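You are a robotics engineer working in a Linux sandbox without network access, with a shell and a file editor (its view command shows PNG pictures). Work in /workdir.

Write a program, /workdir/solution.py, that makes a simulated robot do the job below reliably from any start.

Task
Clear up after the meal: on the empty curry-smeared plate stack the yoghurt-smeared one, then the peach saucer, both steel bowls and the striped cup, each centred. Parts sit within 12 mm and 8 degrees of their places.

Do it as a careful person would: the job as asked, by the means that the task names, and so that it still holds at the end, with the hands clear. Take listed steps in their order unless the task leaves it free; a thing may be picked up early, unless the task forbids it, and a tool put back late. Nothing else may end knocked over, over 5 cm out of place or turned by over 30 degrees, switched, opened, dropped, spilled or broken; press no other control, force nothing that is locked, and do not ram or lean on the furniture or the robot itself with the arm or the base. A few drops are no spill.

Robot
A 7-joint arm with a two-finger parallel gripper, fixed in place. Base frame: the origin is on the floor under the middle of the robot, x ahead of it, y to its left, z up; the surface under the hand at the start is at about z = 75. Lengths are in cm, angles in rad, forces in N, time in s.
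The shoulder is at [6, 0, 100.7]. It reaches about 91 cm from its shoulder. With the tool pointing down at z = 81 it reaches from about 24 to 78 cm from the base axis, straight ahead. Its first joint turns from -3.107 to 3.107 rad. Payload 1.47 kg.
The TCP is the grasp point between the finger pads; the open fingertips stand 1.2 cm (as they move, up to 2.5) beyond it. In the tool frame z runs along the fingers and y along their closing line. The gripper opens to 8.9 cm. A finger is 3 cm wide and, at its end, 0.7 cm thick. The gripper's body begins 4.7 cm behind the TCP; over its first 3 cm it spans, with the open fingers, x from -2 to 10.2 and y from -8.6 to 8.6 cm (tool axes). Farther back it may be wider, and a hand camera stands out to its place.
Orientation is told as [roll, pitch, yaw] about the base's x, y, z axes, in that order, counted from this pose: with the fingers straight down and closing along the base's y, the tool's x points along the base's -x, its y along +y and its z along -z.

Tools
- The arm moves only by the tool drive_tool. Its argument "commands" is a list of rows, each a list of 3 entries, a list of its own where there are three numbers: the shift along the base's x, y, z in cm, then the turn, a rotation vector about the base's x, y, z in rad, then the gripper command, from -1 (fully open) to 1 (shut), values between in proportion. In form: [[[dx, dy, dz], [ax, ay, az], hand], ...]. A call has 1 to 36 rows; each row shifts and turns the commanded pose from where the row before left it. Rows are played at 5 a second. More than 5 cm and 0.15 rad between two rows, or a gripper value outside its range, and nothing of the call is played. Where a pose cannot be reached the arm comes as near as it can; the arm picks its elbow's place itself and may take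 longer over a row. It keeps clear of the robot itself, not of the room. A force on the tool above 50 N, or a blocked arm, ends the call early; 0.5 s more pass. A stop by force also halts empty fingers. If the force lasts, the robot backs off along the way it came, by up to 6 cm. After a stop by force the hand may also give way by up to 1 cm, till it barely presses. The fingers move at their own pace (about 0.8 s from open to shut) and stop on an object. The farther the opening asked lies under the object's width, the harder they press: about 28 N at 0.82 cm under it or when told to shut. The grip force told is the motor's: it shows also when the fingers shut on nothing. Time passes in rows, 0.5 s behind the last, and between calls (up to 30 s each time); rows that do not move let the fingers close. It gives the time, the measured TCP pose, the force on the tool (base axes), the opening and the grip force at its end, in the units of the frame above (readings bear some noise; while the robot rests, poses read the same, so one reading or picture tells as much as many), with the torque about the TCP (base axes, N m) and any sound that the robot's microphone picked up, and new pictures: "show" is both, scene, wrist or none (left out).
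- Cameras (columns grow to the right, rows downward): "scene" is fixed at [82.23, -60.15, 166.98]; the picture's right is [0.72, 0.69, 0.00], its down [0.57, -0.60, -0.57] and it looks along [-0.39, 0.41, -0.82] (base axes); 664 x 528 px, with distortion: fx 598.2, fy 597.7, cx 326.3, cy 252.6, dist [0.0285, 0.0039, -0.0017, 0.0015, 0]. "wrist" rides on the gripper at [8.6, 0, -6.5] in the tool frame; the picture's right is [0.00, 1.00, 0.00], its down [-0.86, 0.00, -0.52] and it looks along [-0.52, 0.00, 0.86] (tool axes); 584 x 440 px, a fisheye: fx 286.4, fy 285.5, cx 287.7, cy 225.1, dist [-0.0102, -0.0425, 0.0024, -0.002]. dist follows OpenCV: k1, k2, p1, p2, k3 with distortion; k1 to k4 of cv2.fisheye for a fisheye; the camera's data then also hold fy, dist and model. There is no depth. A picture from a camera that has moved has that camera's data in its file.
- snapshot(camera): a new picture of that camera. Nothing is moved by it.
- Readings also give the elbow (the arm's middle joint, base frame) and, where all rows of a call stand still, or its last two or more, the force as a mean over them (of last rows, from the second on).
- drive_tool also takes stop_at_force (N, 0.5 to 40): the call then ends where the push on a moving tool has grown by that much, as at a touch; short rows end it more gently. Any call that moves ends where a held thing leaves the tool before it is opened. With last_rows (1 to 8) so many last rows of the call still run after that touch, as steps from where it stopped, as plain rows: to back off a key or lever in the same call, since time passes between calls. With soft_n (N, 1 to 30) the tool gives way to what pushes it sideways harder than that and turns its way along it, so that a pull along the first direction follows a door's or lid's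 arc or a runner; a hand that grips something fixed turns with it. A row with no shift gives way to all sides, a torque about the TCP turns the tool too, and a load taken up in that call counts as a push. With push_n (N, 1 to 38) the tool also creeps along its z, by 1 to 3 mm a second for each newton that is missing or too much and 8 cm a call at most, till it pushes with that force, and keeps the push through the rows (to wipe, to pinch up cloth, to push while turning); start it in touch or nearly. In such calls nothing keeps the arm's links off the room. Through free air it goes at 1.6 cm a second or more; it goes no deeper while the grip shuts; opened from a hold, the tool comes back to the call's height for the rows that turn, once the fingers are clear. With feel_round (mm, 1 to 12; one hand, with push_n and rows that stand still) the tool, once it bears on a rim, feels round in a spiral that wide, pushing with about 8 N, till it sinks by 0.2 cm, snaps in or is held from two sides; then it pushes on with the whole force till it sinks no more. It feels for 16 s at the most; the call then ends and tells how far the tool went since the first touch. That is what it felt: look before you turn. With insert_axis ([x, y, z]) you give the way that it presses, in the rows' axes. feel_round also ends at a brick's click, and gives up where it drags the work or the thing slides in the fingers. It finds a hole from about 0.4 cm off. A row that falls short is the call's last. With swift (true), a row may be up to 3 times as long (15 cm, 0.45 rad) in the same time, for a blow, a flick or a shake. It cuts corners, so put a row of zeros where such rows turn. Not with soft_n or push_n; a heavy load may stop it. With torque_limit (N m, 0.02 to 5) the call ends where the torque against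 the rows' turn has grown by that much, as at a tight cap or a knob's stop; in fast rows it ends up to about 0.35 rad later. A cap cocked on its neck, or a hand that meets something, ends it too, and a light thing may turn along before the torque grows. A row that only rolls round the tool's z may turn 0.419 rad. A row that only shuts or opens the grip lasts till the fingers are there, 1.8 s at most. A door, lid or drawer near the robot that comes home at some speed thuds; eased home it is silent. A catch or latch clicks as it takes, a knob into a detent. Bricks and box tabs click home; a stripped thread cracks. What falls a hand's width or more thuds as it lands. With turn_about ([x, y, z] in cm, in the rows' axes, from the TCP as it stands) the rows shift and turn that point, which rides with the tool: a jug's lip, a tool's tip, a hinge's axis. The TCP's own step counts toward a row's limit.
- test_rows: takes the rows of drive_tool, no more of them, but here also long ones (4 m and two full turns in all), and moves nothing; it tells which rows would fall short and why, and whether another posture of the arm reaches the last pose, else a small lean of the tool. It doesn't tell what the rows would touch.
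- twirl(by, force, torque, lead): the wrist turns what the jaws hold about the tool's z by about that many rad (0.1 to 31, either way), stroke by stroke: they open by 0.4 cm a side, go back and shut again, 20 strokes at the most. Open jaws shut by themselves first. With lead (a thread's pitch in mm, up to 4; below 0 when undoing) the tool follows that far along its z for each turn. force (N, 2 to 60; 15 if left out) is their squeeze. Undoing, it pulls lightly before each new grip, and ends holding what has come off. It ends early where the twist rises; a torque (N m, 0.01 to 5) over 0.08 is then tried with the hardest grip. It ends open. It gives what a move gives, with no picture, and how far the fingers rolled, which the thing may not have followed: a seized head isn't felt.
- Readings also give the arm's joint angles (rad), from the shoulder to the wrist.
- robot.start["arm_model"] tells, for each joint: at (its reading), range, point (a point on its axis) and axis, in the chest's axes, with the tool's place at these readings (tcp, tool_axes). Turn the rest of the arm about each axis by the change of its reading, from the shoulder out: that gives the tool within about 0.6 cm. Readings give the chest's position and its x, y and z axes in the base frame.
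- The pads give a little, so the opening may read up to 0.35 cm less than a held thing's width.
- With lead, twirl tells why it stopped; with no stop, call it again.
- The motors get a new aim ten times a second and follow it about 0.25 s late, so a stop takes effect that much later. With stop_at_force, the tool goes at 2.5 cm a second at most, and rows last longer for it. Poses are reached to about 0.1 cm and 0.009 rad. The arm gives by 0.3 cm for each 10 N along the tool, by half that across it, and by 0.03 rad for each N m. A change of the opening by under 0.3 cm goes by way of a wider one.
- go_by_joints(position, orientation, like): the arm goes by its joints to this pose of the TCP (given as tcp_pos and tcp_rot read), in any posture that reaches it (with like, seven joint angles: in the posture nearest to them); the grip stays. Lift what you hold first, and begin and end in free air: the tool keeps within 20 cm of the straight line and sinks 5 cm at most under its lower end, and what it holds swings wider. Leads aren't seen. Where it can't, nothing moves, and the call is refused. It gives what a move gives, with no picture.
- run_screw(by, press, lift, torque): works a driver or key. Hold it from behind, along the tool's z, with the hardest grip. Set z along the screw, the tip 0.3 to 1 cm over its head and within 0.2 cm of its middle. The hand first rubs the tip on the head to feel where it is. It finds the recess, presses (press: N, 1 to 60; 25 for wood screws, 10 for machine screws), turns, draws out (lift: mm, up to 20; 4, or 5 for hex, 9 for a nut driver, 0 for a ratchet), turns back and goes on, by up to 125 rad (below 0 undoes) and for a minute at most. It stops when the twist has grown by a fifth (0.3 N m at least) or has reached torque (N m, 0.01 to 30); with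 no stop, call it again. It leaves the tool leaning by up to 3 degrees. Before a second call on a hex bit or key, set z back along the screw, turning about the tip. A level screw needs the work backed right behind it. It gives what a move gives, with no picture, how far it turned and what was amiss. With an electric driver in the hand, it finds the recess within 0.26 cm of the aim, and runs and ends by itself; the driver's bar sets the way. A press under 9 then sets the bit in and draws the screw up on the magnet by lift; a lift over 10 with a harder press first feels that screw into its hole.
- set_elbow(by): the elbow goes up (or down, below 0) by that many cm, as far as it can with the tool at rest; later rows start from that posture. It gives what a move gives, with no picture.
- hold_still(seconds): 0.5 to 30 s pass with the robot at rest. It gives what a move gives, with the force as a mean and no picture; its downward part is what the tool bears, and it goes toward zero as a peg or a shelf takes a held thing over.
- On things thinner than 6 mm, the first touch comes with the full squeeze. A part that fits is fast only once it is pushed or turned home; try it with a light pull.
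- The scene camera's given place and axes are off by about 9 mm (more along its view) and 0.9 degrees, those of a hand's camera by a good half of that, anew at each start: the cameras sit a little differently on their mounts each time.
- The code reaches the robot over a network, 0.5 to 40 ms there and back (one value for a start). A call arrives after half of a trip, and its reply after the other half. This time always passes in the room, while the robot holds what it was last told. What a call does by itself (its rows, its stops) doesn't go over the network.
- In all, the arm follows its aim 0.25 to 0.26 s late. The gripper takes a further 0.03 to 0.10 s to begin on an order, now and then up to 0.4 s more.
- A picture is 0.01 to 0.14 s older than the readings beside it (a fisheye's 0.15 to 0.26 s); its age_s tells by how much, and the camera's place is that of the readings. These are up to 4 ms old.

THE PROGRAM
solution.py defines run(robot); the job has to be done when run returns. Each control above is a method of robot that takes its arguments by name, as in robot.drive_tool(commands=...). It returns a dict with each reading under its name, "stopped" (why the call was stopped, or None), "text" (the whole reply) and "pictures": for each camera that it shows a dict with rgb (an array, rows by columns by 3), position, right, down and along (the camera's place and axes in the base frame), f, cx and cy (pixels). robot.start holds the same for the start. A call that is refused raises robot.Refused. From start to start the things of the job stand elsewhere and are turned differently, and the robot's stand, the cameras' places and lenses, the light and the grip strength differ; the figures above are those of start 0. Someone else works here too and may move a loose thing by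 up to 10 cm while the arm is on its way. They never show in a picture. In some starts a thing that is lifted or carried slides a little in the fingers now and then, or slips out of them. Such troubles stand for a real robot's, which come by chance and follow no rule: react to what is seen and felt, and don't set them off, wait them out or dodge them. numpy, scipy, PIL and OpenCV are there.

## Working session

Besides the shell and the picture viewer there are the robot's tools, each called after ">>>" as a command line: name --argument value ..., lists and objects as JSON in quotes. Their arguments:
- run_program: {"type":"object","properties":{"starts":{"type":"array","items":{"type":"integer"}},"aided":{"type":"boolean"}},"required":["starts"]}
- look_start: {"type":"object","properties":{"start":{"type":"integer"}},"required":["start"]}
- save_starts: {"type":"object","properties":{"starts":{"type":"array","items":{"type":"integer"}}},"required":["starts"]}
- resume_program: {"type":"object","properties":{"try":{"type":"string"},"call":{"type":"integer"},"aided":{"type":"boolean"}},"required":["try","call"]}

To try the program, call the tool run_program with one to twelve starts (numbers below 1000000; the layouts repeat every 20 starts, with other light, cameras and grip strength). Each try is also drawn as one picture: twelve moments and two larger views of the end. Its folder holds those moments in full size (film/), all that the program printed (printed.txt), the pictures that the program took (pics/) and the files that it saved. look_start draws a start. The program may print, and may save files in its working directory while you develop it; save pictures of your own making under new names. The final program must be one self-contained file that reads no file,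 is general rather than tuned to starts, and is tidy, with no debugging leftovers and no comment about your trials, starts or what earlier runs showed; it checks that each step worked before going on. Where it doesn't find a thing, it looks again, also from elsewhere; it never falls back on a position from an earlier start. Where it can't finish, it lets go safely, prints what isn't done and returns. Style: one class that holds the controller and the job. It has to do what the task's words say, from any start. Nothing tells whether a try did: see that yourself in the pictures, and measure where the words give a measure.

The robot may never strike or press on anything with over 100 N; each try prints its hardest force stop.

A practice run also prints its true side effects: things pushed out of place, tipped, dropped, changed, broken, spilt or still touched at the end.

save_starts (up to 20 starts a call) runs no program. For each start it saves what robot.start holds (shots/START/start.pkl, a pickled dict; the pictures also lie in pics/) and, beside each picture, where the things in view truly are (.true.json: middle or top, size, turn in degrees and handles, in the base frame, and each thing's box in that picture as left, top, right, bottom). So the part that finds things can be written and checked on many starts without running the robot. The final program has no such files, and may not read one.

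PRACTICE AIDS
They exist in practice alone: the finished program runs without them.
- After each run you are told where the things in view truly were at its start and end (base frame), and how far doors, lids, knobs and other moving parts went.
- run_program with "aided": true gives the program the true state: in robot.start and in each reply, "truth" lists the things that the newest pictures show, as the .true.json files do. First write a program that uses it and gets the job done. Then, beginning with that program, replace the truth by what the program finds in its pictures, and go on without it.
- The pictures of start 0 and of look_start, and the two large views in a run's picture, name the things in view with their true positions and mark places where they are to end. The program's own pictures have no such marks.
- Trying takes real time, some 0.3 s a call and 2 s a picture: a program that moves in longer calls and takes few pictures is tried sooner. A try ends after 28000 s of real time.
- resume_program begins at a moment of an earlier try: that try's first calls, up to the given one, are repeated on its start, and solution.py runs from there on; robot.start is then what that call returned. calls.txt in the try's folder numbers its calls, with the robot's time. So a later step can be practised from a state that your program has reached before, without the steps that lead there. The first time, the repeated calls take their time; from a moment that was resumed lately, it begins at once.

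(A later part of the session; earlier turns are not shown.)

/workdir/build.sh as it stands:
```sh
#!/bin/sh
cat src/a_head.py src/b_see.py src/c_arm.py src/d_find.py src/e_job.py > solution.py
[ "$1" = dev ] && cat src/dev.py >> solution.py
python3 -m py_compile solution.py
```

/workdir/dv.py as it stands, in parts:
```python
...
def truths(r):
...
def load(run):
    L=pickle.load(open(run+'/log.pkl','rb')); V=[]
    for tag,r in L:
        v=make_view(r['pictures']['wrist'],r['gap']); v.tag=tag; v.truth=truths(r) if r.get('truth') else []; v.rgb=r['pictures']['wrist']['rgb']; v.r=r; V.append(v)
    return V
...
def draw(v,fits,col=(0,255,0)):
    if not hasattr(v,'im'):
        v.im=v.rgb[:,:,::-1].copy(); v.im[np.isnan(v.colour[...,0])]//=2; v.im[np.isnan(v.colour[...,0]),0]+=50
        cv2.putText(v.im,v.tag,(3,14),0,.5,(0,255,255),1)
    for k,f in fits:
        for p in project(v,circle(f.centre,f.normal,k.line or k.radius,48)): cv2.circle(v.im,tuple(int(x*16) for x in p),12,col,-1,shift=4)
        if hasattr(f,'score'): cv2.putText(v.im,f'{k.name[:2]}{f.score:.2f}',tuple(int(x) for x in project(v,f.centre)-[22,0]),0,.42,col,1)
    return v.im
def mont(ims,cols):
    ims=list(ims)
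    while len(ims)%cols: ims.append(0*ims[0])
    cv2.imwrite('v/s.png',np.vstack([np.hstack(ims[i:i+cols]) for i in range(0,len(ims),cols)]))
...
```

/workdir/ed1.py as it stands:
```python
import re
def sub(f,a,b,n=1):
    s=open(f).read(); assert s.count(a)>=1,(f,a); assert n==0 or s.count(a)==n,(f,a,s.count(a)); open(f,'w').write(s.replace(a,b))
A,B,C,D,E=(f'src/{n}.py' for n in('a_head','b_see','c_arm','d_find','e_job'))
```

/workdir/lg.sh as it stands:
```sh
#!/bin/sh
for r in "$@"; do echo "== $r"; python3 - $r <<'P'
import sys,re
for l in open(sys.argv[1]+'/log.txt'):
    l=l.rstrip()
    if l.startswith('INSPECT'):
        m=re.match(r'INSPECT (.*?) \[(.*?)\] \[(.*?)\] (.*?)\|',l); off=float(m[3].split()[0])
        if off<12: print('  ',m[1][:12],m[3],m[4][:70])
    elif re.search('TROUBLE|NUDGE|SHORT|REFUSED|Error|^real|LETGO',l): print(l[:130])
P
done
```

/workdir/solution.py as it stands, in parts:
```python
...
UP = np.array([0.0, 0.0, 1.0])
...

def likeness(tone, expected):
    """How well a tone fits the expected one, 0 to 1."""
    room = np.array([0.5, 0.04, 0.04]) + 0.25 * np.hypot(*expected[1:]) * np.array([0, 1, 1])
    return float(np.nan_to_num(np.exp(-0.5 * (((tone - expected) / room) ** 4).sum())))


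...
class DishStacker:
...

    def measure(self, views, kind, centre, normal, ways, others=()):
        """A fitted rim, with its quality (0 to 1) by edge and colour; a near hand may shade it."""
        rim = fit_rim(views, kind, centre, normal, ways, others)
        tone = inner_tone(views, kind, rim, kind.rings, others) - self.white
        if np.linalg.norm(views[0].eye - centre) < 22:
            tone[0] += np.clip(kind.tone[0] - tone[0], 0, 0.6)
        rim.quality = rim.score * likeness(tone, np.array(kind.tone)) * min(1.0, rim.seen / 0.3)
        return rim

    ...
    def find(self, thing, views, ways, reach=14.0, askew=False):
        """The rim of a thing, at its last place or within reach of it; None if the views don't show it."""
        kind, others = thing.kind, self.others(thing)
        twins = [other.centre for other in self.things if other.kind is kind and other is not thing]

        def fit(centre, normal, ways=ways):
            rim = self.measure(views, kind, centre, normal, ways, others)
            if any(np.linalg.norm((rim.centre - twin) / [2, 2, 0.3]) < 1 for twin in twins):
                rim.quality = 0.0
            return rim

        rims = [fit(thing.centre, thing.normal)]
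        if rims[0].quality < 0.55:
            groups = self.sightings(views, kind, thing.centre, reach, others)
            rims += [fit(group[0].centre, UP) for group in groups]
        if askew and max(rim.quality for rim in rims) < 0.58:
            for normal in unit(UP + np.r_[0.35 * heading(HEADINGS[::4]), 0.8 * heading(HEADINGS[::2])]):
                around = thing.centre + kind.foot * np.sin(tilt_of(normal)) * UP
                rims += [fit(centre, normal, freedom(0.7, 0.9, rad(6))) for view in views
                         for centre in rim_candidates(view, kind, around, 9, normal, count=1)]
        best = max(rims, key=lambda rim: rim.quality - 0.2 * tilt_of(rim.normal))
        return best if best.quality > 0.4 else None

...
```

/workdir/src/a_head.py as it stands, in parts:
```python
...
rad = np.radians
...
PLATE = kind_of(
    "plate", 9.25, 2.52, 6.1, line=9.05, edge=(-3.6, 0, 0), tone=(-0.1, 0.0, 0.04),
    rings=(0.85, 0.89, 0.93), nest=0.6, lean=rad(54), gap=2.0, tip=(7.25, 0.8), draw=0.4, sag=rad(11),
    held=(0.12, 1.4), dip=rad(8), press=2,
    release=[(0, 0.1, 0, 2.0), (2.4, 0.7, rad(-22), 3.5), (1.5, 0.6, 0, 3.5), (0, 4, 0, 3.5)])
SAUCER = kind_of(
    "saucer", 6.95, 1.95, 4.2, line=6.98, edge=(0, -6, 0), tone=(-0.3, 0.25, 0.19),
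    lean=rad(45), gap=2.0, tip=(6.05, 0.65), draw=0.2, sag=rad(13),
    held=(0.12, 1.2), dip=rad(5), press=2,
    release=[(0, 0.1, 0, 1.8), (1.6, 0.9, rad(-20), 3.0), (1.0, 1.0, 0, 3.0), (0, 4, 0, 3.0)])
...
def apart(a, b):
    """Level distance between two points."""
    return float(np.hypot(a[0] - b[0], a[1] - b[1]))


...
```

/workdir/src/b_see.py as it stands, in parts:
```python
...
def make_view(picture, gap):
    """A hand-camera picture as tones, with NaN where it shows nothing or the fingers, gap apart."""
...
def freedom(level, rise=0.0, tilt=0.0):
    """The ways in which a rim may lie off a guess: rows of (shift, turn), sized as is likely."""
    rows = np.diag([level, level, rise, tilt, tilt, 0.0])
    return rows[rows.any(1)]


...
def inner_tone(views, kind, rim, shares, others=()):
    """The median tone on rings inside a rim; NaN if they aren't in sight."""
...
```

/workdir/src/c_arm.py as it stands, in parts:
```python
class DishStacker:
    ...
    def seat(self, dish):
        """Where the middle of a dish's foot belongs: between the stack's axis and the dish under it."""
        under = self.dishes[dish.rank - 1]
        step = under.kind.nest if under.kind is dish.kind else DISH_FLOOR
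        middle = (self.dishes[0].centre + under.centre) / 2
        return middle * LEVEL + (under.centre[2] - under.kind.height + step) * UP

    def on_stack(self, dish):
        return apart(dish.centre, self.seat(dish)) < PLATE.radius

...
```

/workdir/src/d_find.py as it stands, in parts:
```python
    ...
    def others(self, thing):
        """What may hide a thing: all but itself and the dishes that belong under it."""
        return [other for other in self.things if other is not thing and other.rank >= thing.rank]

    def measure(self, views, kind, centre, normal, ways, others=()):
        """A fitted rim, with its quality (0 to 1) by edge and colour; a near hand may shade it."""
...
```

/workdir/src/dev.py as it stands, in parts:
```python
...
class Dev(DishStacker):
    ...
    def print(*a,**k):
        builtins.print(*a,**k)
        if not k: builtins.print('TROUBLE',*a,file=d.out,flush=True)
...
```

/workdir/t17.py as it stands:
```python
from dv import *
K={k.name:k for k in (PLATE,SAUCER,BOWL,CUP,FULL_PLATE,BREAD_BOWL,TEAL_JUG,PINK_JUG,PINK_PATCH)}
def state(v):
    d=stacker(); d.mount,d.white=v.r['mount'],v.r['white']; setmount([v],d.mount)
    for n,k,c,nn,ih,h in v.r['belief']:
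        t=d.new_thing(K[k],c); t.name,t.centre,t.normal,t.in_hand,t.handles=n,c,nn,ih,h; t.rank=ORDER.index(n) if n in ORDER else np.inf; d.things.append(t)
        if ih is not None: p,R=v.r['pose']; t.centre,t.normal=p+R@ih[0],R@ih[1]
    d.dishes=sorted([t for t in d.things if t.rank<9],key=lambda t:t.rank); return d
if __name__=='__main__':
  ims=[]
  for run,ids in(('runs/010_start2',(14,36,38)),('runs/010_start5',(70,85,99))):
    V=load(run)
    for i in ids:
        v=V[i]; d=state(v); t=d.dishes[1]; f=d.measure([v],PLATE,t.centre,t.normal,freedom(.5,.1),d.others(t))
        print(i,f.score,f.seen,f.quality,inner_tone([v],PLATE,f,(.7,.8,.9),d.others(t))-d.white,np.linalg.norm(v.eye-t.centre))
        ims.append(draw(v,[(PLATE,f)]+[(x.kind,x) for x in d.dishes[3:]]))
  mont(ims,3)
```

```bash
cd /workdir; sh lg.sh runs/027_start* | grep -v LETGO; grep -n -B14 -A10 "stack isn't" runs/027_start259/log.txt | cut -c1-190
```

```text
== runs/027_start216
   yoghurt plat 0.25 1.22 err [ 0.25 -0.04  0.13] tilt 1.2/2 
TROUBLE peach saucer: stopped in row 14: the held thing left the tool; the commanded pose is now the measured one
   yoghurt plat 0.3  0.65 err [0.05 0.13 0.18] tilt 0.7/1 
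   peach saucer 0.45 2.32 err [ 0.06  0.1  -0.02] tilt 2.3/1 
   first steel  0.73 0.91 err [0.02 0.12 0.17] tilt 0.9/1 
NUDGE first steel bowl [0.64 0.02]
   first steel  0.32 0.73 err [ 0.03  0.13 -0.07] tilt 0.7/1 
   second steel 0.76 1.38 err [-0.06  0.11  0.09] tilt 1.4/2 
NUDGE second steel bowl [0.78 0.03]
   second steel 0.5  2.67 err [0.04 0.11 0.21] tilt 2.7/1 
   striped cup 0.49 0.68 err [0.16 0.21 0.04] tilt 0.7/1 handle [44.83]/44.0 
TROUBLE All dishes are stacked on the curry plate.
real 682.7106676101685 MB 377
== runs/027_start217
   yoghurt plat 0.41 1.44 err [-0.12  0.21  0.27] tilt 1.4/2 
TROUBLE peach saucer: the peach saucer has been moved
   peach saucer 0.51 0.83 err [-0.03  0.07  0.13] tilt 0.8/1 
   first steel  0.57 1.61 err [-0.03  0.18  0.15] tilt 1.6/1 
   second steel 0.78 5.58 err [-0.16 -0.13  0.24] tilt 5.6/4 
NUDGE second steel bowl [0.45 0.44]
   second steel 0.56 8.83 err [-0.08  0.04  0.23] tilt 8.8/2 
NUDGE second steel bowl [-0.32  0.19]
   second steel 0.7  5.43 err [-0.09  0.1   0.22] tilt 5.4/1 
   striped cup 0.47 2.39 err [-0.22  0.24  0.03] tilt 2.4/1 handle [89.69]/85.0 
TROUBLE All dishes are stacked on the curry plate.
real 661.5686132907867 MB 348
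== runs/027_start235
   yoghurt plat 0.41 3.95 err [-0.11  0.16  0.06] tilt 4.0/1 
   peach saucer 0.34 2.82 err [ 0.04 -0.16  0.21] tilt 2.8/2 
   first steel  0.24 1.55 err [-0.02 -0.14  0.04] tilt 1.6/2 
   second steel 0.58 3.4  err [-0.17 -0.29  0.18] tilt 3.4/3 
   striped cup 0.59 2.43 err [ 0.12 -0.17 -0.1 ] tilt 2.4/2 handle [-84.12]/-85.0 
TROUBLE All dishes are stacked on the curry plate.
real 534.0333831310272 MB 340
== runs/027_start252
   yoghurt plat 0.04 1.31 err [ 0.13  0.04 -0.04] tilt 1.3/1 
   peach saucer 0.37 0.88 err [0.08 0.09 0.06] tilt 0.9/1 
   first steel  0.46 1.2  err [0.12 0.04 0.07] tilt 1.2/1 
   second steel 0.62 7.31 err [ 0.21 -0.02 -0.03] tilt 7.3/8 
NUDGE second steel bowl [-0.3  -0.07]
   second steel 0.6  0.93 err [0.04 0.09 0.12] tilt 0.9/1 
   striped cup 0.38 1.33 err [ 0.15  0.02 -0.04] tilt 1.3/1 handle [-81.51]/-82.0 
TROUBLE All dishes are stacked on the curry plate.
real 839.5631694793701 MB 339
== runs/027_start253
   yoghurt plat 0.06 0.45 err [-0.16 -0.05  0.14] tilt 0.4/0 
NUDGE peach saucer [3. 0.]
   peach saucer 0.29 0.29 err [-0.01 -0.16  0.1 ] tilt 0.3/0 
   first steel  0.29 1.46 err [-0.15  0.03  0.03] tilt 1.5/0 
   second steel  0.78 10.6  err [-0.17 -0.04  0.2 ] tilt 10.6/13 
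NUDGE second steel bowl [ 0.06 -0.02]
   second steel 0.79 2.54 err [-0.24 -0.08  0.01] tilt 2.5/0 
NUDGE second steel bowl [0.24 0.63]
   second steel 0.72 0.88 err [-0.09 -0.08  0.13] tilt 0.9/0 
   striped cup 0.68 0.7  err [-0.1  -0.12 -0.12] tilt 0.7/0 handle [-78.18]/-79.0 
TROUBLE All dishes are stacked on the curry plate.
real 635.0863618850708 MB 352
== runs/027_start259
   yoghurt plat 0.26 1.49 err [ 0.08  0.05 -0.17] tilt 1.5/0 
TROUBLE peach saucer: the peach saucer has been moved
TROUBLE peach saucer: the stack isn't to be seen
   yoghurt plat 0.24 1.08 err [ 0.02  0.12 -0.15] tilt 1.1/0 
   peach saucer 0.48 0.25 err [ 0.02 -0.03 -0.06] tilt 0.2/0 
   first steel  0.39 1.31 err [0.06 0.12 0.08] tilt 1.3/0 
   second steel 0.37 0.85 err [ 0.08 -0.16  0.05] tilt 0.9/5 
   striped cup 0.41 0.97 err [ 0.02 -0.06  0.01] tilt 1.0/0 handle [-89.79]/-94.0 
TROUBLE All dishes are stacked on the curry plate.
real 1073.7185094356537 MB 386
96-  find 26 peach saucer q0.89 s0.90 seen0.93 d [ 0.02 -0.01 -0.09]
97-  HOVER 0.02 err [-0.03 -0.05 -0.  ] tilt 0.0/0
98-   . drive t 135.5 dt 3.6 [69.02 -4.36 80.56] 2.04 [-0.2, -0.9, -0.1] q [ 0.2   0.87 -0.03  1.36 -0.81  1.23  0.58]   
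99-  find 27 peach saucer q0.90 s0.90 seen0.88 d [ 0.06  0.1  -0.01]
100-  HOVER 0.12 err [-0.03 -0.05 -0.  ] tilt 0.0/0
101-   . drive t 137.5 dt 2.0 [69.08 -6.82 78.05] 2.04 [-1.5, -0.9, 0.6] q [ 0.17  0.9  -0.05  1.38 -0.83  1.16  0.6 ]   
102-  find 28 peach saucer q0.80 s0.80 seen0.78 d [-0.01  0.07 -0.03]
103-  HOVER 0.07 err [-0.03 -0.05 -0.  ] tilt 0.0/0
104-   . drive t 139.2 dt 1.7 [69.13 -6.8  78.28] 0.63 [-0.4, 0.6, 3.5] q [ 0.17  0.9  -0.05  1.37 -0.83  1.16  0.6 ]   
105-   . drive t 141.4 dt 2.2 [69.05 -6.79 80.43] 0.44 [0.5, 0.8, -1.4] q [ 0.28  0.96 -0.13  1.31 -0.92  1.31  0.66]   
106-  HAND 29 [-0.01 -0.02  0.01] 1.1 err [-0.05 -0.08  0.15] tilt 1.0/1
107-   . drive t 149.2 dt 7.8 [51.55  3.13 84.21] 0.44 [0.5, -1.1, -1.0] q [ 0.5   0.48 -0.05  1.98 -0.86  1.37  0.95]   
108-  HAND 30 [-0.01 -0.04  0.03] 0.6 err [ 0.06 -0.04  0.2 ] tilt 0.4/1
109-  find 30 yoghurt plate NONE
110:TROUBLE peach saucer: the stack isn't to be seen
111-   . drive t 150.6 dt 1.4 [51.56  3.1  85.14] 0.44 [-0.5, 0.2, -0.7] q [ 0.5   0.46 -0.05  1.98 -0.85  1.39  0.94]   
112-  HAND 32 [-0.01 -0.03  0.02] 0.3 err [-0.03 -0.07  0.24] tilt 0.6/1
113-   . drive t 158.5 dt 7.9 [69.13 -6.22 79.82] 0.44 [0.3, -0.6, -0.8] q [ 0.29  0.97 -0.13  1.3  -0.91  1.31  0.66]   
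114-  HAND 33 [-0.03 -0.04  0.03] 0.8 err [ 0.01 -0.11  0.15] tilt 0.4/0
115-   . drive t 159.9 dt 1.4 [69.12 -6.63 81.31] 0.44 [0.1, -0.5, -1.2] q [ 0.24  0.89 -0.1   1.35 -0.88  1.26  0.62]   
116-  HAND 34 [-0.02 -0.04  0.01] 0.7 err [ 0.02 -0.06  0.11] tilt 4.7/5
117-   . drive t 160.8 dt 0.9 [69.04 -6.66 81.29] 0.44 [0.8, 0.2, -1.4] q [ 0.24  0.89 -0.1   1.35 -0.87  1.26  0.61]   
118-   . drive t 163.8 dt 3.0 [69.02 -6.69 78.44] 0.44 [-0.4, 0.4, -0.4] q [ 0.24  0.95 -0.1   1.33 -0.87  1.23  0.64]  stopped in row 12: the force on the tool changed by as much as was ask
119-  LETGO [17.41 -9.6  -0.48]
120-   . drive t 165.3 dt 1.5 [69.02 -7.02 79.12] 1.74 [-0.4, -0.2, -0.2] q [ 0.24  0.93 -0.1   1.34 -0.87  1.23  0.63]   
```

```bash
cd /workdir && cat > w5.py <<'E'
from t17 import *
L=pickle.load(open('runs/027_start259/log.pkl','rb')); ims=[]
for i in (30,31,44,45):
    tag,r=L[i]; v=make_view(r['pictures']['wrist'],r['gap']); v.r=r; v.truth=truths(r); v.rgb=r['pictures']['wrist']['rgb']; v.tag=tag
    d=state(v); t=d.dishes[1]; f=d.measure([v],PLATE,t.centre,t.normal,freedom(.5,.1),d.others(t))
    print(i,tag,f.score,f.seen,f.quality,inner_tone([v],PLATE,f,PLATE.rings,d.others(t))-d.white,np.linalg.norm(v.eye-t.centre))
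    ims.append(draw(v,[(PLATE,f),(SAUCER,d.dishes[2])]))
mont(ims,2)
E
python3 w5.py; grep -n "find.*yoghurt" runs/027_start259/log.txt | head -20
```

```text
30 hand peach saucer 0.74356097 0.6166666666666667 0.3987645 [-0.39  0.05  0.07] 19.77333849411521
31 trouble 0.7597171 0.625 0.5114823 [-0.38  0.05  0.07] 19.767932619264474
44 hover peach saucer 0.36410144 0.14166666666666666 0.16380045 [-0.05  0.03  0.05] 28.530858956193775
45 hover peach saucer 0.45072052 0.075 0.08614405 [-0.45  0.04  0.05] 27.58880251995107
39:  find 10 yoghurt plate q0.75 s0.76 seen0.90 d [ 0.02 -0.06 -0.11]
46:  find 11 yoghurt plate q0.95 s0.96 seen0.92 d [ 0.02 -0.15 -0.01]
49:  find 12 yoghurt plate q0.96 s0.96 seen0.89 d [ 0.16 -0.04 -0.01]
52:  find 13 yoghurt plate q0.96 s0.96 seen0.86 d [ 0.13 -0.07 -0.03]
71:  find 18 yoghurt plate q0.82 s0.83 seen0.93 d [ 0.1  -0.18 -0.26]
109:  find 30 yoghurt plate NONE
125:  find 36 yoghurt plate q0.88 s0.89 seen0.95 d [0.05 0.08 0.  ]
133:  find 40 yoghurt plate q0.92 s0.94 seen0.91 d [-0.1  -0.    0.02]
155:  find 47 yoghurt plate q0.52 s0.95 seen0.60 d [-0.05 -0.05  0.12]
158:  find 48 yoghurt plate q0.55 s0.79 seen0.57 d [-0.02 -0.03 -0.  ]
168:  find 50 yoghurt plate q0.91 s0.93 seen0.93 d [ 0.03 -0.07  0.03]
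201:  find 61 yoghurt plate q0.82 s0.91 seen0.62 d [-0.03  0.03 -0.  ]
212:  find 63 yoghurt plate q0.73 s0.74 seen0.95 d [-0.07  0.1   0.07]
242:  find 72 yoghurt plate q0.91 s0.92 seen0.63 d [ 0.09 -0.06  0.08]
252:  find 74 yoghurt plate q0.93 s0.94 seen1.00 d [ 0.1  -0.13 -0.06]
280:  find 82 yoghurt plate q0.81 s0.90 seen0.77 d [0.01 0.03 0.02]
289:  find 84 yoghurt plate q0.92 s0.95 seen1.00 d [ 0.03  0.05 -0.06]
```

View /workdir/v/s.png

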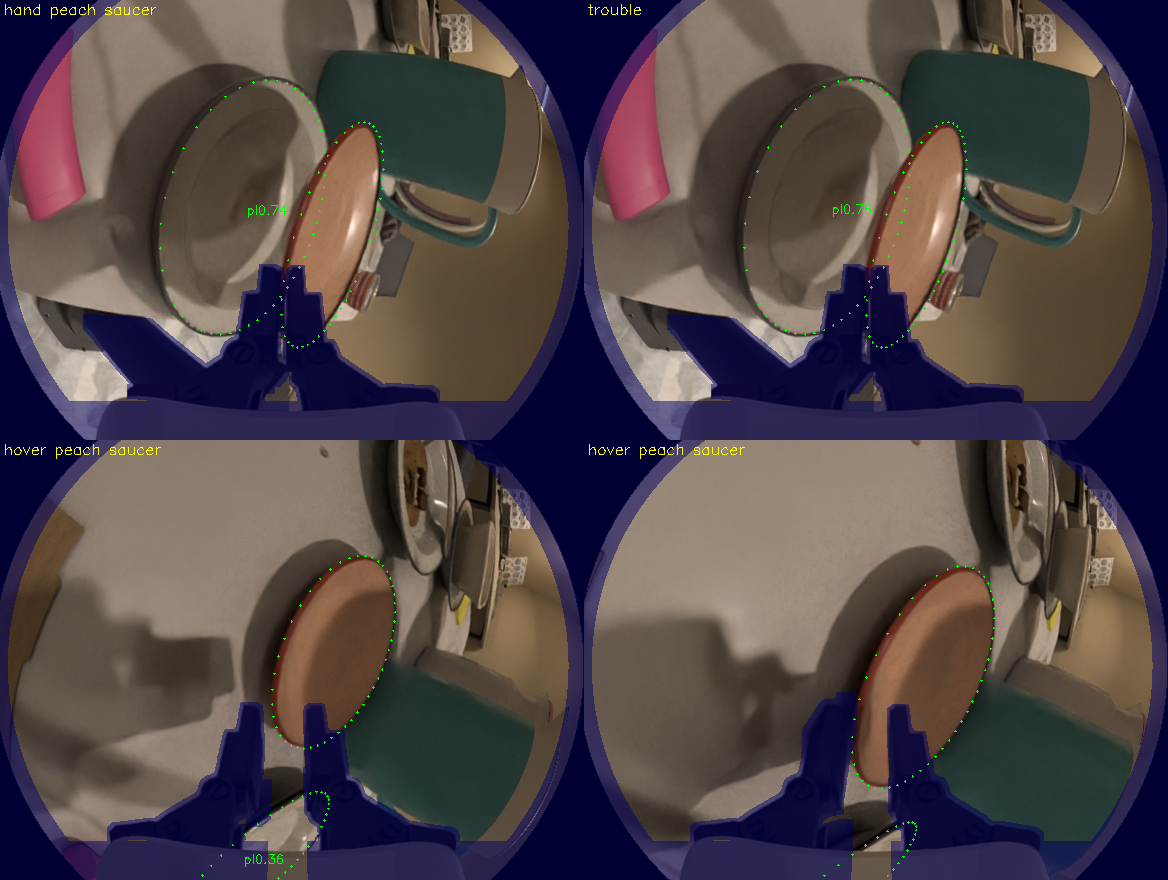

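```bash
cd /workdir && cat > w6.py <<'E'
from t17 import *
import collections
Q=collections.defaultdict(list)
for run in sorted(glob.glob('runs/02[0167]_start*')):
    L=pickle.load(open(run+'/log.pkl','rb'))
    for i,(tag,r) in enumerate(L):
        if tag=='survey' or tag=='trouble': continue
        v=make_view(r['pictures']['wrist'],r['gap']); v.r=r; v.truth=truths(r)
        d=state(v); kind,name=tag.split(' ',1); t=[x for x in d.dishes if x.name==name][0]
        ts=[]
        if kind!='hand': ts.append(t)
        if kind!='hover' and (kind=='look' and t.rank>1 and d.on_stack(t) or kind=='hand' and apart(t.centre,d.seat(t))<3): ts.append(d.dishes[min(t.rank-1,1)])
        for t in ts:
            f=d.measure([v],t.kind,t.centre,t.normal,freedom(.5,.3,rad(3)),d.others(t))
            tr=[x for x in v.truth if x.kind is t.kind and apart(x.centre,f.centre)<.8]
            if not tr or f.seen<.3: continue
            tone=inner_tone([v],t.kind,f,t.kind.rings,d.others(t))-d.white-t.kind.tone
            Q[t.kind.name,kind].append((*tone,f.score,f.quality/f.score,np.linalg.norm(v.eye-t.centre)))
            if f.quality<.55: print(run,i,tag,t.name,f'q{f.quality:.2f} s{f.score:.2f} seen{f.seen:.2f}',tone,np.linalg.norm(v.eye-t.centre).round())
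for k in sorted(Q):
    a=np.array(Q[k]); print(k,len(a)); print(np.percentile(a,[0,2,50,98,100],axis=0).T.tolist().__repr__() and '   '+' | '.join(' '.join(f'{x:.2f}' for x in c) for c in np.percentile(a,[0,2,50,98,100],axis=0).T))
E
time python3 w6.py
```

```text
runs/020_start104 25 hand peach saucer yoghurt plate q0.44 s0.90 seen0.48 [-0.36  0.05  0.04] 18.0
runs/020_start104 26 hand peach saucer yoghurt plate q0.42 s0.86 seen0.44 [-0.31  0.05  0.04] 18.0
runs/020_start104 27 look peach saucer yoghurt plate q0.15 s0.92 seen0.92 [ 0.28 -0.   -0.07] 24.0
runs/020_start104 48 look first steel bowl yoghurt plate q0.20 s0.91 seen0.94 [ 0.28 -0.   -0.07] 25.0
runs/020_start104 59 look second steel bowl yoghurt plate q0.15 s0.90 seen1.00 [ 0.28 -0.   -0.07] 26.0
runs/020_start107 40 hand peach saucer yoghurt plate q0.51 s0.79 seen0.44 [-0.43  0.04  0.04] 17.0
runs/020_start107 76 look striped cup yoghurt plate q0.03 s0.94 seen1.00 [0.45 0.08 0.  ] 29.0
runs/020_start109 63 look striped cup yoghurt plate q0.50 s0.89 seen1.00 [ 0.39  0.01 -0.05] 30.0
runs/026_start203 27 look peach saucer yoghurt plate q0.28 s0.82 seen0.88 [ 0.45 -0.   -0.06] 24.0
runs/026_start214 57 look second steel bowl yoghurt plate q0.52 s0.81 seen1.00 [ 0.38  0.01 -0.04] 25.0
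runs/026_start222 71 look striped cup striped cup q0.53 s0.94 seen1.00 [-0.52  0.01  0.02] 23.0
runs/026_start251 51 look second steel bowl yoghurt plate q0.18 s0.90 seen1.00 [ 0.33 -0.01 -0.07] 26.0
runs/026_start251 55 look second steel bowl yoghurt plate q0.26 s0.89 seen1.00 [ 0.32 -0.   -0.06] 26.0
runs/026_start252 76 look second steel bowl second steel bowl q0.39 s0.91 seen1.00 [ 0.33 -0.02 -0.06] 24.0
runs/026_start252 87 look striped cup striped cup q0.48 s0.99 seen1.00 [-0.54  0.01  0.04] 24.0
runs/027_start252 39 look first steel bowl first steel bowl q0.51 s0.88 seen1.00 [ 0.33 -0.01 -0.05] 24.0
runs/027_start253 53 look second steel bowl yoghurt plate q0.55 s0.87 seen0.93 [ 0.34  0.03 -0.04] 26.0
runs/027_start259 30 hand peach saucer yoghurt plate q0.40 s0.94 seen0.61 [-0.33  0.06  0.03] 20.0
runs/027_start259 48 hand peach saucer yoghurt plate q0.38 s0.90 seen0.57 [-0.35  0.06  0.03] 20.0
runs/027_start259 84 look striped cup striped cup q0.37 s0.98 seen1.00 [-0.59  0.01  0.04] 25.0
('bowl', 'hover') 148
   -0.34 -0.26 -0.03 0.28 0.37 | -0.01 -0.01 0.01 0.03 0.04 | -0.02 -0.02 0.00 0.04 0.05 | 0.72 0.73 0.88 0.96 0.96 | 0.64 0.80 1.00 1.00 1.00 | 12.10 12.31 16.05 21.90 23.63
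('bowl', 'look') 262
   -0.34 -0.27 -0.10 0.32 0.38 | -0.02 -0.02 -0.00 0.02 0.03 | -0.06 -0.04 -0.00 0.03 0.04 | 0.64 0.74 0.88 0.96 0.98 | 0.43 0.77 0.99 1.00 1.00 | 22.60 22.72 23.88 30.58 32.11
('cup', 'hover') 102
   -0.70 -0.62 -0.16 0.13 0.18 | -0.04 -0.04 0.00 0.04 0.05 | -0.05 -0.03 0.01 0.04 0.05 | 0.75 0.76 0.90 0.99 0.99 | 0.88 0.95 1.00 1.00 1.00 | 8.61 9.29 12.34 18.65 19.24
('cup', 'look') 120
   -0.59 -0.47 -0.05 0.27 0.36 | -0.02 -0.02 0.01 0.06 0.06 | -0.02 -0.02 0.02 0.06 0.07 | 0.83 0.87 0.96 0.98 0.99 | 0.38 0.63 0.99 1.00 1.00 | 22.55 22.61 23.85 25.12 25.17
('plate', 'hand') 189
   -0.57 -0.53 -0.27 0.06 0.18 | 0.01 0.01 0.02 0.05 0.06 | -0.01 -0.01 0.01 0.04 0.04 | 0.64 0.65 0.84 0.96 0.98 | 0.42 0.58 0.98 1.00 1.00 | 14.95 15.82 18.31 20.40 20.85
('plate', 'hover') 78
   0.03 0.04 0.13 0.23 0.24 | -0.00 0.00 0.01 0.02 0.02 | -0.01 -0.01 -0.00 0.00 0.00 | 0.89 0.91 0.95 0.98 0.98 | 0.97 0.98 1.00 1.00 1.00 | 15.71 16.08 19.78 24.00 24.24
('plate', 'look') 386
   -0.25 -0.17 0.08 0.36 0.45 | -0.01 0.00 0.02 0.03 0.08 | -0.07 -0.04 -0.00 0.01 0.03 | 0.69 0.70 0.81 0.97 0.98 | 0.03 0.61 0.99 1.00 1.00 | 22.72 22.91 25.02 30.75 31.42
('saucer', 'hover') 100
   -0.37 -0.26 -0.03 0.09 0.21 | -0.02 -0.02 -0.00 0.01 0.01 | -0.01 -0.01 0.01 0.02 0.02 | 0.77 0.81 0.87 0.95 0.96 | 0.94 0.99 1.00 1.00 1.00 | 14.52 14.69 18.70 23.98 24.36
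('saucer', 'look') 112
   -0.27 -0.17 -0.01 0.16 0.23 | -0.03 -0.02 0.00 0.01 0.02 | -0.01 -0.00 0.01 0.02 0.02 | 0.79 0.83 0.90 0.94 0.95 | 0.96 0.98 1.00 1.00 1.00 | 22.83 22.83 23.89 30.11 32.17
real	1m3.948s
user	1m56.183s
sys	0m1.747s
```

```bash
cd /workdir && cat > e17.py <<'E'
from ed1 import *
sub(B,'''def likeness(tone, expected):
    """How well a tone fits the expected one, 0 to 1."""''','''def likeness(tone, expected, slack):
    """How well a tone fits the expected one, 0 to 1; a slack over 1 allows for more gloss and shade."""''')
sub(B,"(((tone - expected) / room) ** 4)","(((tone - expected) / (slack * room)) ** 4)")
sub(D,"def measure(self, views, kind, centre, normal, ways, others=()):","def measure(self, views, kind, centre, normal, ways, others=(), slack=1.0):")
sub(D,"likeness(tone, np.array(kind.tone))","likeness(tone, np.array(kind.tone), slack)")
sub(D,'''        def fit(centre, normal, ways=ways):
            rim = self.measure(views, kind, centre, normal, ways, others)''','''        def fit(centre, normal, ways=ways, slack=1.0):
            rim = self.measure(views, kind, centre, normal, ways, others, slack)''')
sub(D,"rims = [fit(thing.centre, thing.normal)]","rims = [fit(thing.centre, thing.normal, slack=1.5)]")
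E
python3 e17.py && sh build.sh && awk 'length>110' solution.py; cat > w7.py <<'E'
# false accept test: pretend the dish is still at its old place in views taken after it was taken away / pretend it's on the stack before it is
from t17 import *
import collections
Q=collections.defaultdict(list)
for run in sorted(glob.glob('runs/02[67]_start*')):
    L=pickle.load(open(run+'/log.pkl','rb')); first={}
    for i,(tag,r) in enumerate(L):
        if not tag.startswith('look'): continue
        v=make_view(r['pictures']['wrist'],r['gap']); v.r=r; v.truth=truths(r)
        d=state(v); t=[x for x in d.dishes if x.name==tag[5:]][0]
        for x in d.dishes: first.setdefault(x.name,x.centre)
        if not d.on_stack(t) or not any(x.kind is t.kind and apart(x.centre,t.centre)<1.5 for x in v.truth): continue
        tests=[(x,first[x.name]) for x in d.dishes[1:t.rank+1] if apart(first[x.name],v.eye)<30 and apart(first[x.name],x.centre)>12]
        if t.rank<5 and t.rank!=3: n=d.dishes[t.rank+1]; tests.append((n,d.seat(n)+n.kind.height*UP))
        for x,c in tests:
            q=[d.measure([v],x.kind,c,UP,freedom(.6,.5,rad(4)),d.others(x),s) for s in (1,1.5)]
            Q[x.kind.name,'stack' if x.rank>t.rank else 'old'].append([f.quality for f in q]+[q[0].score])
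for k in sorted(Q): a=np.array(Q[k]); print(k,len(a),np.percentile(a,[90,100],axis=0).T.tolist().__len__() and np.percentile(a,[90,100],axis=0).T.ravel())
E
python3 w7.py
```

```text
('bowl', 'stack') 24 [0.   0.   0.   0.   0.39 0.41]
('cup', 'old') 7 [0. 0. 0. 0. 0. 0.]
('cup', 'stack') 46 [0.08 0.09 0.19 0.23 0.27 0.3 ]
('plate', 'old') 149 [0.2  0.37 0.21 0.39 0.21 0.54]
('saucer', 'old') 109 [0. 0. 0. 0. 0. 0.]
('saucer', 'stack') 28 [0.   0.   0.   0.01 0.01 0.04]
```

```bash
cd /workdir && sh build.sh dev
```

```text
(no output)
```

>>> run_program --starts '[218,219,200,201,202,223]' --aided true

```text
start 218: the program ran to its end; ended at 400 s after 229 calls; force stops 0; side effects: none; picture: runs/028_start218/film.png
truly, at the start (base frame, cm): curry plate middle [29.6, 38.3, 76.4], turned -50.0 degrees; yoghurt plate middle [29.6, 19.5, 76.4], turned -15.0 degrees; peach saucer middle [41.7, 51.0, 76.1], turned -98.0 degrees; steel bowl middle [29.2, -22.5, 76.5], turned -88.0 degrees; steel bowl middle [58.2, -4.6, 76.5], turned -88.0 degrees; striped cup middle [27.4, 2.3, 78.4], turned -84.0 degrees; jug lid middle [55.1, 13.0, 99.7], turned 2.0 degrees; water jug middle [52.9, 12.9, 86.9], turned 2.0 degrees; jug lid middle [48.2, 29.8, 97.0], turned 28.0 degrees; paper scrap middle [32.5, -4.7, 75.1], its own corners [[32.8, -1.3, 75.0], [29.2, -5.5, 75.0], [32.3, -8.1, 75.0], [35.8, -3.9, 75.0]], 100% lying open; newspaper sheet middle [40.3, -11.1, 75.1], its own corners [[40.1, 1.8, 75.1], [27.6, -8.8, 75.2], [40.5, -24.0, 75.0], [53.0, -13.4, 75.3]], 100% lying open; water jug middle [46.0, 28.6, 85.9], turned 28.0 degrees; plastic wrapper middle [38.6, -25.0, 75.2], its own corners [[35.5, -18.1, 75.5], [35.7,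 -32.0, 75.2], [41.7, -31.9, 75.0], [41.5, -17.9, 75.2]], 100% lying open
truly, at the end (base frame, cm): curry plate middle [29.7, 38.2, 76.4], turned -50.0 degrees; yoghurt plate middle [29.7, 38.3, 77.1], turned -15.0 degrees; peach saucer middle [29.7, 38.8, 77.3], turned -101.0 degrees; steel bowl middle [29.6, 38.6, 79.0], turned -26.0 degrees; steel bowl middle [29.6, 38.6, 78.2], turned 120.0 degrees; striped cup middle [30.8, 37.3, 81.3], turned -39.0 degrees; jug lid middle [48.2, 29.8, 97.0], turned 28.0 degrees; water jug middle [46.0, 28.6, 85.9], turned 28.0 degrees; holder cap middle [25.5, 51.6, 76.4], turned -49.0 degrees; toothpick holder middle [27.9, 53.9, 76.4], turned -46.0 degrees; jug lid middle [55.1, 13.0, 99.7], turned 2.0 degrees; water jug middle [52.9, 12.9, 86.9], turned 2.0 degrees; pizza box inner wall middle [37.5, 63.1, 75.1], turned to -0.0 degrees (shut 90.0, open 0.0); pizza box wall top middle [37.5, 66.0, 75.1], turned to -0.0 degrees (shut 90.0, open 0.0); chicken scrap middle [63.0, 46.8, 76.5], turned -117.0 degrees; pizza box left front ear middle [25.7, 69.1, 75.1], turned to -0.0 degrees (shut 90.0, open 0.0)
truly, parts that move: pizza box inner wall turns from 90 (shut) to 0 (open) degrees: -0 at the start, -0 to -0 on the way, -0 at the end; pizza box wall top turns from 90 (shut) to 0 (open) degrees: -0 at the start, -0 to -0 on the way, -0 at the end; pizza box left front ear turns from 90 (shut) to 0 (open) degrees: -0 at the start, -0 to -0 on the way, -0 at the end; pizza box front wall turns from 90 (shut) to 0 (open) degrees: -0 at the start, -0 to -0 on the way, -0 at the end; pizza box right front ear turns from 90 (shut) to 0 (open) degrees: -0 at the start, -0 to -0 on the way, -0 at the end
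All dishes are stacked on the curry plate.

start 219: the program ran to its end; ended at 358 s after 205 calls; force stops 0; side effects: none; picture: runs/028_start219/film.png
truly, at the start (base frame, cm): curry plate middle [51.5, -4.4, 76.4], turned -95.0 degrees; yoghurt plate middle [38.3, -17.7, 76.4], turned -60.0 degrees; peach saucer middle [70.4, -6.6, 76.1], turned -131.0 degrees; steel bowl middle [6.9, -47.9, 76.5], turned -136.0 degrees; steel bowl middle [45.1, -58.8, 76.5], turned -128.0 degrees; striped cup middle [25.5, -28.9, 78.4], turned -125.0 degrees; jug lid middle [58.7, -23.7, 97.0], turned -17.0 degrees; water jug middle [56.3, -22.9, 85.9], turned -17.0 degrees; holder cap middle [58.0, 7.9, 76.4], turned -94.0 degrees; toothpick holder middle [61.4, 7.8, 76.4], turned -91.0 degrees; jug lid middle [51.7, -40.4, 99.7], turned -43.0 degrees; water jug middle [50.1, -38.8, 86.9], turned -43.0 degrees
truly, at the end (base frame, cm): curry plate middle [51.5, -4.4, 76.4], turned -95.0 degrees; yoghurt plate middle [51.5, -4.4, 76.9], turned -73.0 degrees; peach saucer middle [51.6, -4.0, 77.1], turned -131.0 degrees; steel bowl middle [51.2, -4.5, 78.8], turned -93.0 degrees; steel bowl middle [51.2, -4.5, 78.0], turned 98.0 degrees; striped cup middle [51.1, -5.7, 81.1], turned -95.0 degrees; jug lid middle [58.7, -23.7, 97.0], turned -17.0 degrees; water jug middle [56.3, -22.9, 85.9], turned -17.0 degrees; holder cap middle [58.0, 7.9, 76.4], turned -94.0 degrees; toothpick holder middle [61.4, 7.8, 76.4], turned -91.0 degrees; jug lid middle [51.7, -40.4, 99.7], turned -43.0 degrees; pizza box inner wall middle [74.7, 7.5, 75.1], turned to -0.0 degrees (shut 90.0, open 0.0); water jug middle [50.1, -38.8, 86.9], turned -43.0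 degrees; pizza box wall top middle [76.7, 9.6, 75.1], turned to -0.0 degrees (shut 90.0, open 0.0); chicken scrap middle [81.2, -22.0, 76.5], turned -162.0 degrees; pizza box front wall middle [78.8, 11.7, 75.1], turned to -0.0 degrees (shut 90.0, open 0.0)
truly, parts that move: pizza box inner wall turns from 90 (shut) to 0 (open) degrees: -0 at the start, -0 to -0 on the way, -0 at the end; pizza box wall top turns from 90 (shut) to 0 (open) degrees: -0 at the start, -0 to -0 on the way, -0 at the end; pizza box left front ear turns from 90 (shut) to 0 (open) degrees: -0 at the start, -0 to -0 on the way, -0 at the end; pizza box front wall turns from 90 (shut) to 0 (open) degrees: -0 at the start, -0 to -0 on the way, -0 at the end; pizza box right front ear turns from 90 (shut) to 0 (open) degrees: -0 at the start, -0 to -0 on the way, -0 at the end; pizza box left side turns from 90 (shut) to 0 (open) degrees: 0 at the start, 0 to 0 on the way, 0 at the end; pizza box right side turns from 90 (shut) to 0 (open) degrees: 0 at the start, 0 to 0 on the way, 0 at the end
All dishes are stacked on the curry plate.

start 200: the program ran to its end; ended at 377 s after 216 calls; force stops 0; side effects: none; picture: runs/028_start200/film.png
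truly, at the start (base frame, cm): curry plate middle [55.1, -0.9, 76.4], turned -95.0 degrees; yoghurt plate middle [41.8, -14.2, 76.4], turned -60.0 degrees; peach saucer middle [75.6, -4.9, 76.1], turned -143.0 degrees; steel bowl middle [9.5, -43.6, 76.5], turned -125.0 degrees; steel bowl middle [48.0, -53.5, 76.5], turned -137.0 degrees; striped cup middle [29.0, -25.3, 78.4], turned -125.0 degrees; holder cap middle [61.5, 11.4, 76.4], turned -94.0 degrees; toothpick holder middle [64.9, 11.4, 76.4], turned -91.0 degrees; pizza box left front ear middle [74.1, 23.6, 75.1], turned to -0.0 degrees (shut 90.0, open 0.0); pizza box inner wall middle [78.2, 11.0, 75.1], turned to -0.0 degrees (shut 90.0, open 0.0); pizza box wall top middle [80.3, 13.1, 75.1], turned to -0.0 degrees (shut 90.0, open 0.0); pizza box front wall middle [82.4, 15.2, 75.1], turned to -0.0 degrees (shut 90.0, open 0.0); pizza box left side middle [82.7, 32.3, 75.1], turned to 0.0 degrees (shut 90.0, open 0.0)
truly, at the end (base frame, cm): curry plate middle [55.1, -1.1, 76.4], turned -95.0 degrees; yoghurt plate middle [55.2, -1.3, 77.1], turned -63.0 degrees; peach saucer middle [55.2, -0.8, 77.3], turned -144.0 degrees; steel bowl middle [55.4, -1.9, 79.0], turned -76.0 degrees; steel bowl middle [55.4, -1.9, 78.2], turned 85.0 degrees; striped cup middle [55.0, -3.1, 81.3], turned -94.0 degrees; jug lid middle [62.2, -20.1, 97.0], turned -17.0 degrees; water jug middle [59.8, -19.4, 85.9], turned -17.0 degrees; holder cap middle [61.5, 11.4, 76.4], turned -94.0 degrees; toothpick holder middle [64.9, 11.4, 76.4], turned -91.0 degrees; jug lid middle [55.2, -36.8, 99.7], turned -43.0 degrees; water jug middle [53.6, -35.3, 86.9], turned -43.0 degrees; pizza box inner wall middle [78.2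, 11.0, 75.1], turned to -0.0 degrees (shut 90.0, open 0.0); pizza box wall top middle [80.3, 13.1, 75.1], turned to -0.0 degrees (shut 90.0, open 0.0); chicken scrap middle [84.7, -18.5, 76.5], turned -162.0 degrees; pizza box left front ear middle [74.1, 23.6, 75.1], turned to -0.0 degrees (shut 90.0, open 0.0)
truly, parts that move: pizza box left front ear turns from 90 (shut) to 0 (open) degrees: -0 at the start, -0 to -0 on the way, -0 at the end; pizza box inner wall turns from 90 (shut) to 0 (open) degrees: -0 at the start, -0 to -0 on the way, -0 at the end; pizza box wall top turns from 90 (shut) to 0 (open) degrees: -0 at the start, -0 to -0 on the way, -0 at the end; pizza box front wall turns from 90 (shut) to 0 (open) degrees: -0 at the start, -0 to -0 on the way, -0 at the end; pizza box left side turns from 90 (shut) to 0 (open) degrees: 0 at the start, 0 to 0 on the way, 0 at the end; pizza box right front ear turns from 90 (shut) to 0 (open) degrees: -0 at the start, -0 to -0 on the way, -0 at the end
All dishes are stacked on the curry plate.

start 201: the program ran to its end; ended at 357 s after 206 calls; force stops 0; side effects: none; picture: runs/028_start201/film.png
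truly, at the start (base frame, cm): curry plate middle [51.5, -4.4, 76.4], turned -95.0 degrees; yoghurt plate middle [38.3, -17.7, 76.4], turned -60.0 degrees; peach saucer middle [70.8, -5.4, 76.1], turned -118.0 degrees; steel bowl middle [7.2, -48.8, 76.5], turned -135.0 degrees; steel bowl middle [41.8, -54.2, 76.5], turned -145.0 degrees; striped cup middle [25.5, -28.9, 78.4], turned -125.0 degrees; paper scrap middle [23.2, -37.0, 75.1], its own corners [[25.8, -34.7, 75.0], [20.3, -35.2, 75.0], [20.6, -39.2, 75.0], [26.1, -38.7, 75.0]], 100% lying open; newspaper sheet middle [24.2, -46.9, 75.1], its own corners [[33.2, -37.7, 75.1], [16.8, -36.3, 75.2], [15.2, -56.2, 75.0], [31.6, -57.6, 75.3]], 100% lying open; jug lid middle [51.7, -40.4, 99.7], turned -43.0 degrees; plastic wrapper middle [13.2, -55.5, 75.2], its own corners [[15.9, -48.5, 75.5], [6.2, -58.5, 75.2], [10.5, -62.6, 75.0], [20.2, -52.6, 75.2]], 100% lying open; water jug middle [50.1, -38.8, 86.9], turned -43.0 degrees; jug lid middle [58.7, -23.7, 97.0], turned -17.0 degrees; bread cloth middle [21.5, -64.7, 76.1], its own corners [[27.6, -61.0, 75.2], [20.5, -55.5, 75.6], [18.0, -71.8, 70.5], [30.1, -63.8, 75.8]], 31% lying open; water jug middle [56.3, -22.9, 85.9], turned -17.0 degrees
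truly, at the end (base frame, cm): curry plate middle [51.5, -4.6, 76.4], turned -95.0 degrees; yoghurt plate middle [51.5, -4.6, 76.9], turned -73.0 degrees; peach saucer middle [51.5, -4.3, 77.1], turned -118.0 degrees; steel bowl middle [51.9, -4.2, 78.6], turned -107.0 degrees; steel bowl middle [51.9, -4.2, 78.0], turned 51.0 degrees; striped cup middle [51.8, -5.7, 80.9], turned -79.0 degrees; jug lid middle [58.7, -23.7, 97.0], turned -17.0 degrees; water jug middle [56.3, -22.9, 85.9], turned -17.0 degrees; holder cap middle [58.0, 7.9, 76.4], turned -94.0 degrees; toothpick holder middle [61.4, 7.8, 76.4], turned -91.0 degrees; water jug middle [50.1, -38.8, 86.9], turned -43.0 degrees; pizza box inner wall middle [74.7, 7.5, 75.1], turned to -0.0 degrees (shut 90.0, open 0.0); pizza box wall top middle [76.7, 9.6, 75.1], turned to -0.0 degrees (shut 90.0, open 0.0); chicken scrap middle [81.2, -22.0, 76.5], turned -162.0 degrees; pizza box left front ear middle [70.5, 20.1, 75.1], turned to -0.0 degrees (shut 90.0, open 0.0); pizza box front wall middle [78.8, 11.7, 75.1], turned to -0.0 degrees (shut 90.0, open 0.0)
truly, parts that move: pizza box inner wall turns from 90 (shut) to 0 (open) degrees: -0 at the start, -0 to -0 on the way, -0 at the end; pizza box left front ear turns from 90 (shut) to 0 (open) degrees: -0 at the start, -0 to -0 on the way, -0 at the end; pizza box wall top turns from 90 (shut) to 0 (open) degrees: -0 at the start, -0 to -0 on the way, -0 at the end; pizza box front wall turns from 90 (shut) to 0 (open) degrees: -0 at the start, -0 to -0 on the way, -0 at the end; pizza box right front ear turns from 90 (shut) to 0 (open) degrees: -0 at the start, -0 to -0 on the way, -0 at the end; pizza box left side turns from 90 (shut) to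 0 (open) degrees: 0 at the start, 0 to 0 on the way, 0 at the end
All dishes are stacked on the curry plate.

start 202: the program ran to its end; ended at 401 s after 230 calls; force stops 0; side effects: none; picture: runs/028_start202/film.png
truly, at the start (base frame, cm): curry plate middle [29.6, 38.3, 76.4], turned -50.0 degrees; yoghurt plate middle [29.6, 19.5, 76.4], turned -15.0 degrees; peach saucer middle [42.8, 50.8, 76.1], turned -91.0 degrees; steel bowl middle [28.8, -24.9, 76.5], turned -78.0 degrees; steel bowl middle [63.1, -3.8, 76.5], turned -106.0 degrees; striped cup middle [26.6, 2.7, 78.4], turned -85.0 degrees; holder cap middle [25.5, 51.6, 76.4], turned -49.0 degrees; toothpick holder middle [27.9, 53.9, 76.4], turned -46.0 degrees; jug lid middle [48.2, 29.8, 97.0], turned 28.0 degrees; pizza box left front ear middle [25.7, 69.1, 75.1], turned to -0.0 degrees (shut 90.0, open 0.0); water jug middle [46.0, 28.6, 85.9], turned 28.0 degrees
truly, at the end (base frame, cm): curry plate middle [29.8, 37.8, 76.4], turned -49.0 degrees; yoghurt plate middle [29.9, 37.8, 77.1], turned -11.0 degrees; peach saucer middle [29.7, 38.0, 77.2], turned -105.0 degrees; steel bowl middle [30.2, 37.7, 78.8], turned -13.0 degrees; steel bowl middle [30.2, 37.7, 78.2], turned 167.0 degrees; striped cup middle [31.0, 36.9, 81.1], turned -40.0 degrees; jug lid middle [48.2, 29.8, 97.0], turned 28.0 degrees; water jug middle [46.0, 28.6, 85.9], turned 28.0 degrees; holder cap middle [25.5, 51.6, 76.4], turned -49.0 degrees; toothpick holder middle [27.9, 53.9, 76.4], turned -46.0 degrees; jug lid middle [55.1, 13.0, 99.7], turned 2.0 degrees; water jug middle [52.9, 12.9, 86.9], turned 2.0 degrees; pizza box inner wall middle [37.5, 63.1, 75.1], turned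 to -0.0 degrees (shut 90.0, open 0.0); pizza box wall top middle [37.5, 66.0, 75.1], turned to -0.0 degrees (shut 90.0, open 0.0); pizza box left front ear middle [25.7, 69.1, 75.1], turned to -0.0 degrees (shut 90.0, open 0.0); pizza box front wall middle [37.5, 69.0, 75.1], turned to -0.0 degrees (shut 90.0, open 0.0)
truly, parts that move: pizza box left front ear turns from 90 (shut) to 0 (open) degrees: -0 at the start, -0 to -0 on the way, -0 at the end; pizza box inner wall turns from 90 (shut) to 0 (open) degrees: -0 at the start, -0 to -0 on the way, -0 at the end; pizza box wall top turns from 90 (shut) to 0 (open) degrees: -0 at the start, -0 to -0 on the way, -0 at the end; pizza box front wall turns from 90 (shut) to 0 (open) degrees: -0 at the start, -0 to -0 on the way, -0 at the end; pizza box right front ear turns from 90 (shut) to 0 (open) degrees: -0 at the start, -0 to -0 on the way, -0 at the end; pizza box left side turns from 90 (shut) to 0 (open) degrees: 0 at the start, 0 to 0 on the way, 0 at the end
yoghurt plate: the yoghurt plate didn't meet the stack at its height
All dishes are stacked on the curry plate.

start 223: the program ran to its end; ended at 368 s after 216 calls; force stops 0; side effects: none; picture: runs/028_start223/film.png
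truly, at the start (base frame, cm): curry plate middle [29.6, 33.3, 76.4], turned -50.0 degrees; yoghurt plate middle [29.6, 14.5, 76.4], turned -15.0 degrees; peach saucer middle [41.8, 45.9, 76.1], turned -81.0 degrees; steel bowl middle [28.3, -28.7, 76.5], turned -86.0 degrees; steel bowl middle [58.4, -8.4, 76.5], turned -84.0 degrees; striped cup middle [28.4, -2.4, 78.4], turned -80.0 degrees; jug lid middle [48.2, 24.8, 97.0], turned 28.0 degrees; water jug middle [46.0, 23.6, 85.9], turned 28.0 degrees; holder cap middle [25.5, 46.6, 76.4], turned -49.0 degrees; toothpick holder middle [27.9, 48.9, 76.4], turned -46.0 degrees; jug lid middle [55.1, 8.0, 99.7], turned 2.0 degrees; water jug middle [52.9, 7.9, 86.9], turned 2.0 degrees; pizza box inner wall middle [37.5, 58.1, 75.1], turned to -0.0 degrees (shut 90.0, open 0.0)
truly, at the end (base frame, cm): curry plate middle [29.8, 33.1, 76.4], turned -50.0 degrees; yoghurt plate middle [29.8, 33.0, 77.1], turned -13.0 degrees; peach saucer middle [29.6, 32.8, 77.3], turned -79.0 degrees; steel bowl middle [29.9, 32.6, 78.8], turned -33.0 degrees; steel bowl middle [29.9, 32.5, 78.2], turned 124.0 degrees; striped cup middle [30.0, 34.3, 81.1], turned 80.0 degrees; jug lid middle [48.2, 24.8, 97.0], turned 28.0 degrees; water jug middle [46.0, 23.6, 85.9], turned 28.0 degrees; holder cap middle [25.5, 46.6, 76.4], turned -49.0 degrees; toothpick holder middle [27.9, 48.9, 76.4], turned -46.0 degrees; jug lid middle [55.1, 8.0, 99.7], turned 2.0 degrees; water jug middle [52.9, 7.9, 86.9], turned 2.0 degrees; pizza box inner wall middle [37.5, 58.1, 75.1], turned to -0.0 degrees (shut 90.0, open 0.0); pizza box wall top middle [37.5, 61.0, 75.1], turned to -0.0 degrees (shut 90.0, open 0.0); chicken scrap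 middle [63.0, 41.8, 76.5], turned -117.0 degrees; pizza box left front ear middle [25.7, 64.1, 75.1], turned to -0.0 degrees (shut 90.0, open 0.0)
truly, parts that move: pizza box inner wall turns from 90 (shut) to 0 (open) degrees: -0 at the start, -0 to -0 on the way, -0 at the end; pizza box wall top turns from 90 (shut) to 0 (open) degrees: -0 at the start, -0 to -0 on the way, -0 at the end; pizza box left front ear turns from 90 (shut) to 0 (open) degrees: -0 at the start, -0 to -0 on the way, -0 at the end; pizza box front wall turns from 90 (shut) to 0 (open) degrees: -0 at the start, -0 to -0 on the way, -0 at the end; pizza box right front ear turns from 90 (shut) to 0 (open) degrees: -0 at the start, -0 to -0 on the way, -0 at the end; pizza box left side turns from 90 (shut) to 0 (open) degrees: 0 at the start, 0 to 0 on the way, 0 at the end
All dishes are stacked on the curry plate.
```

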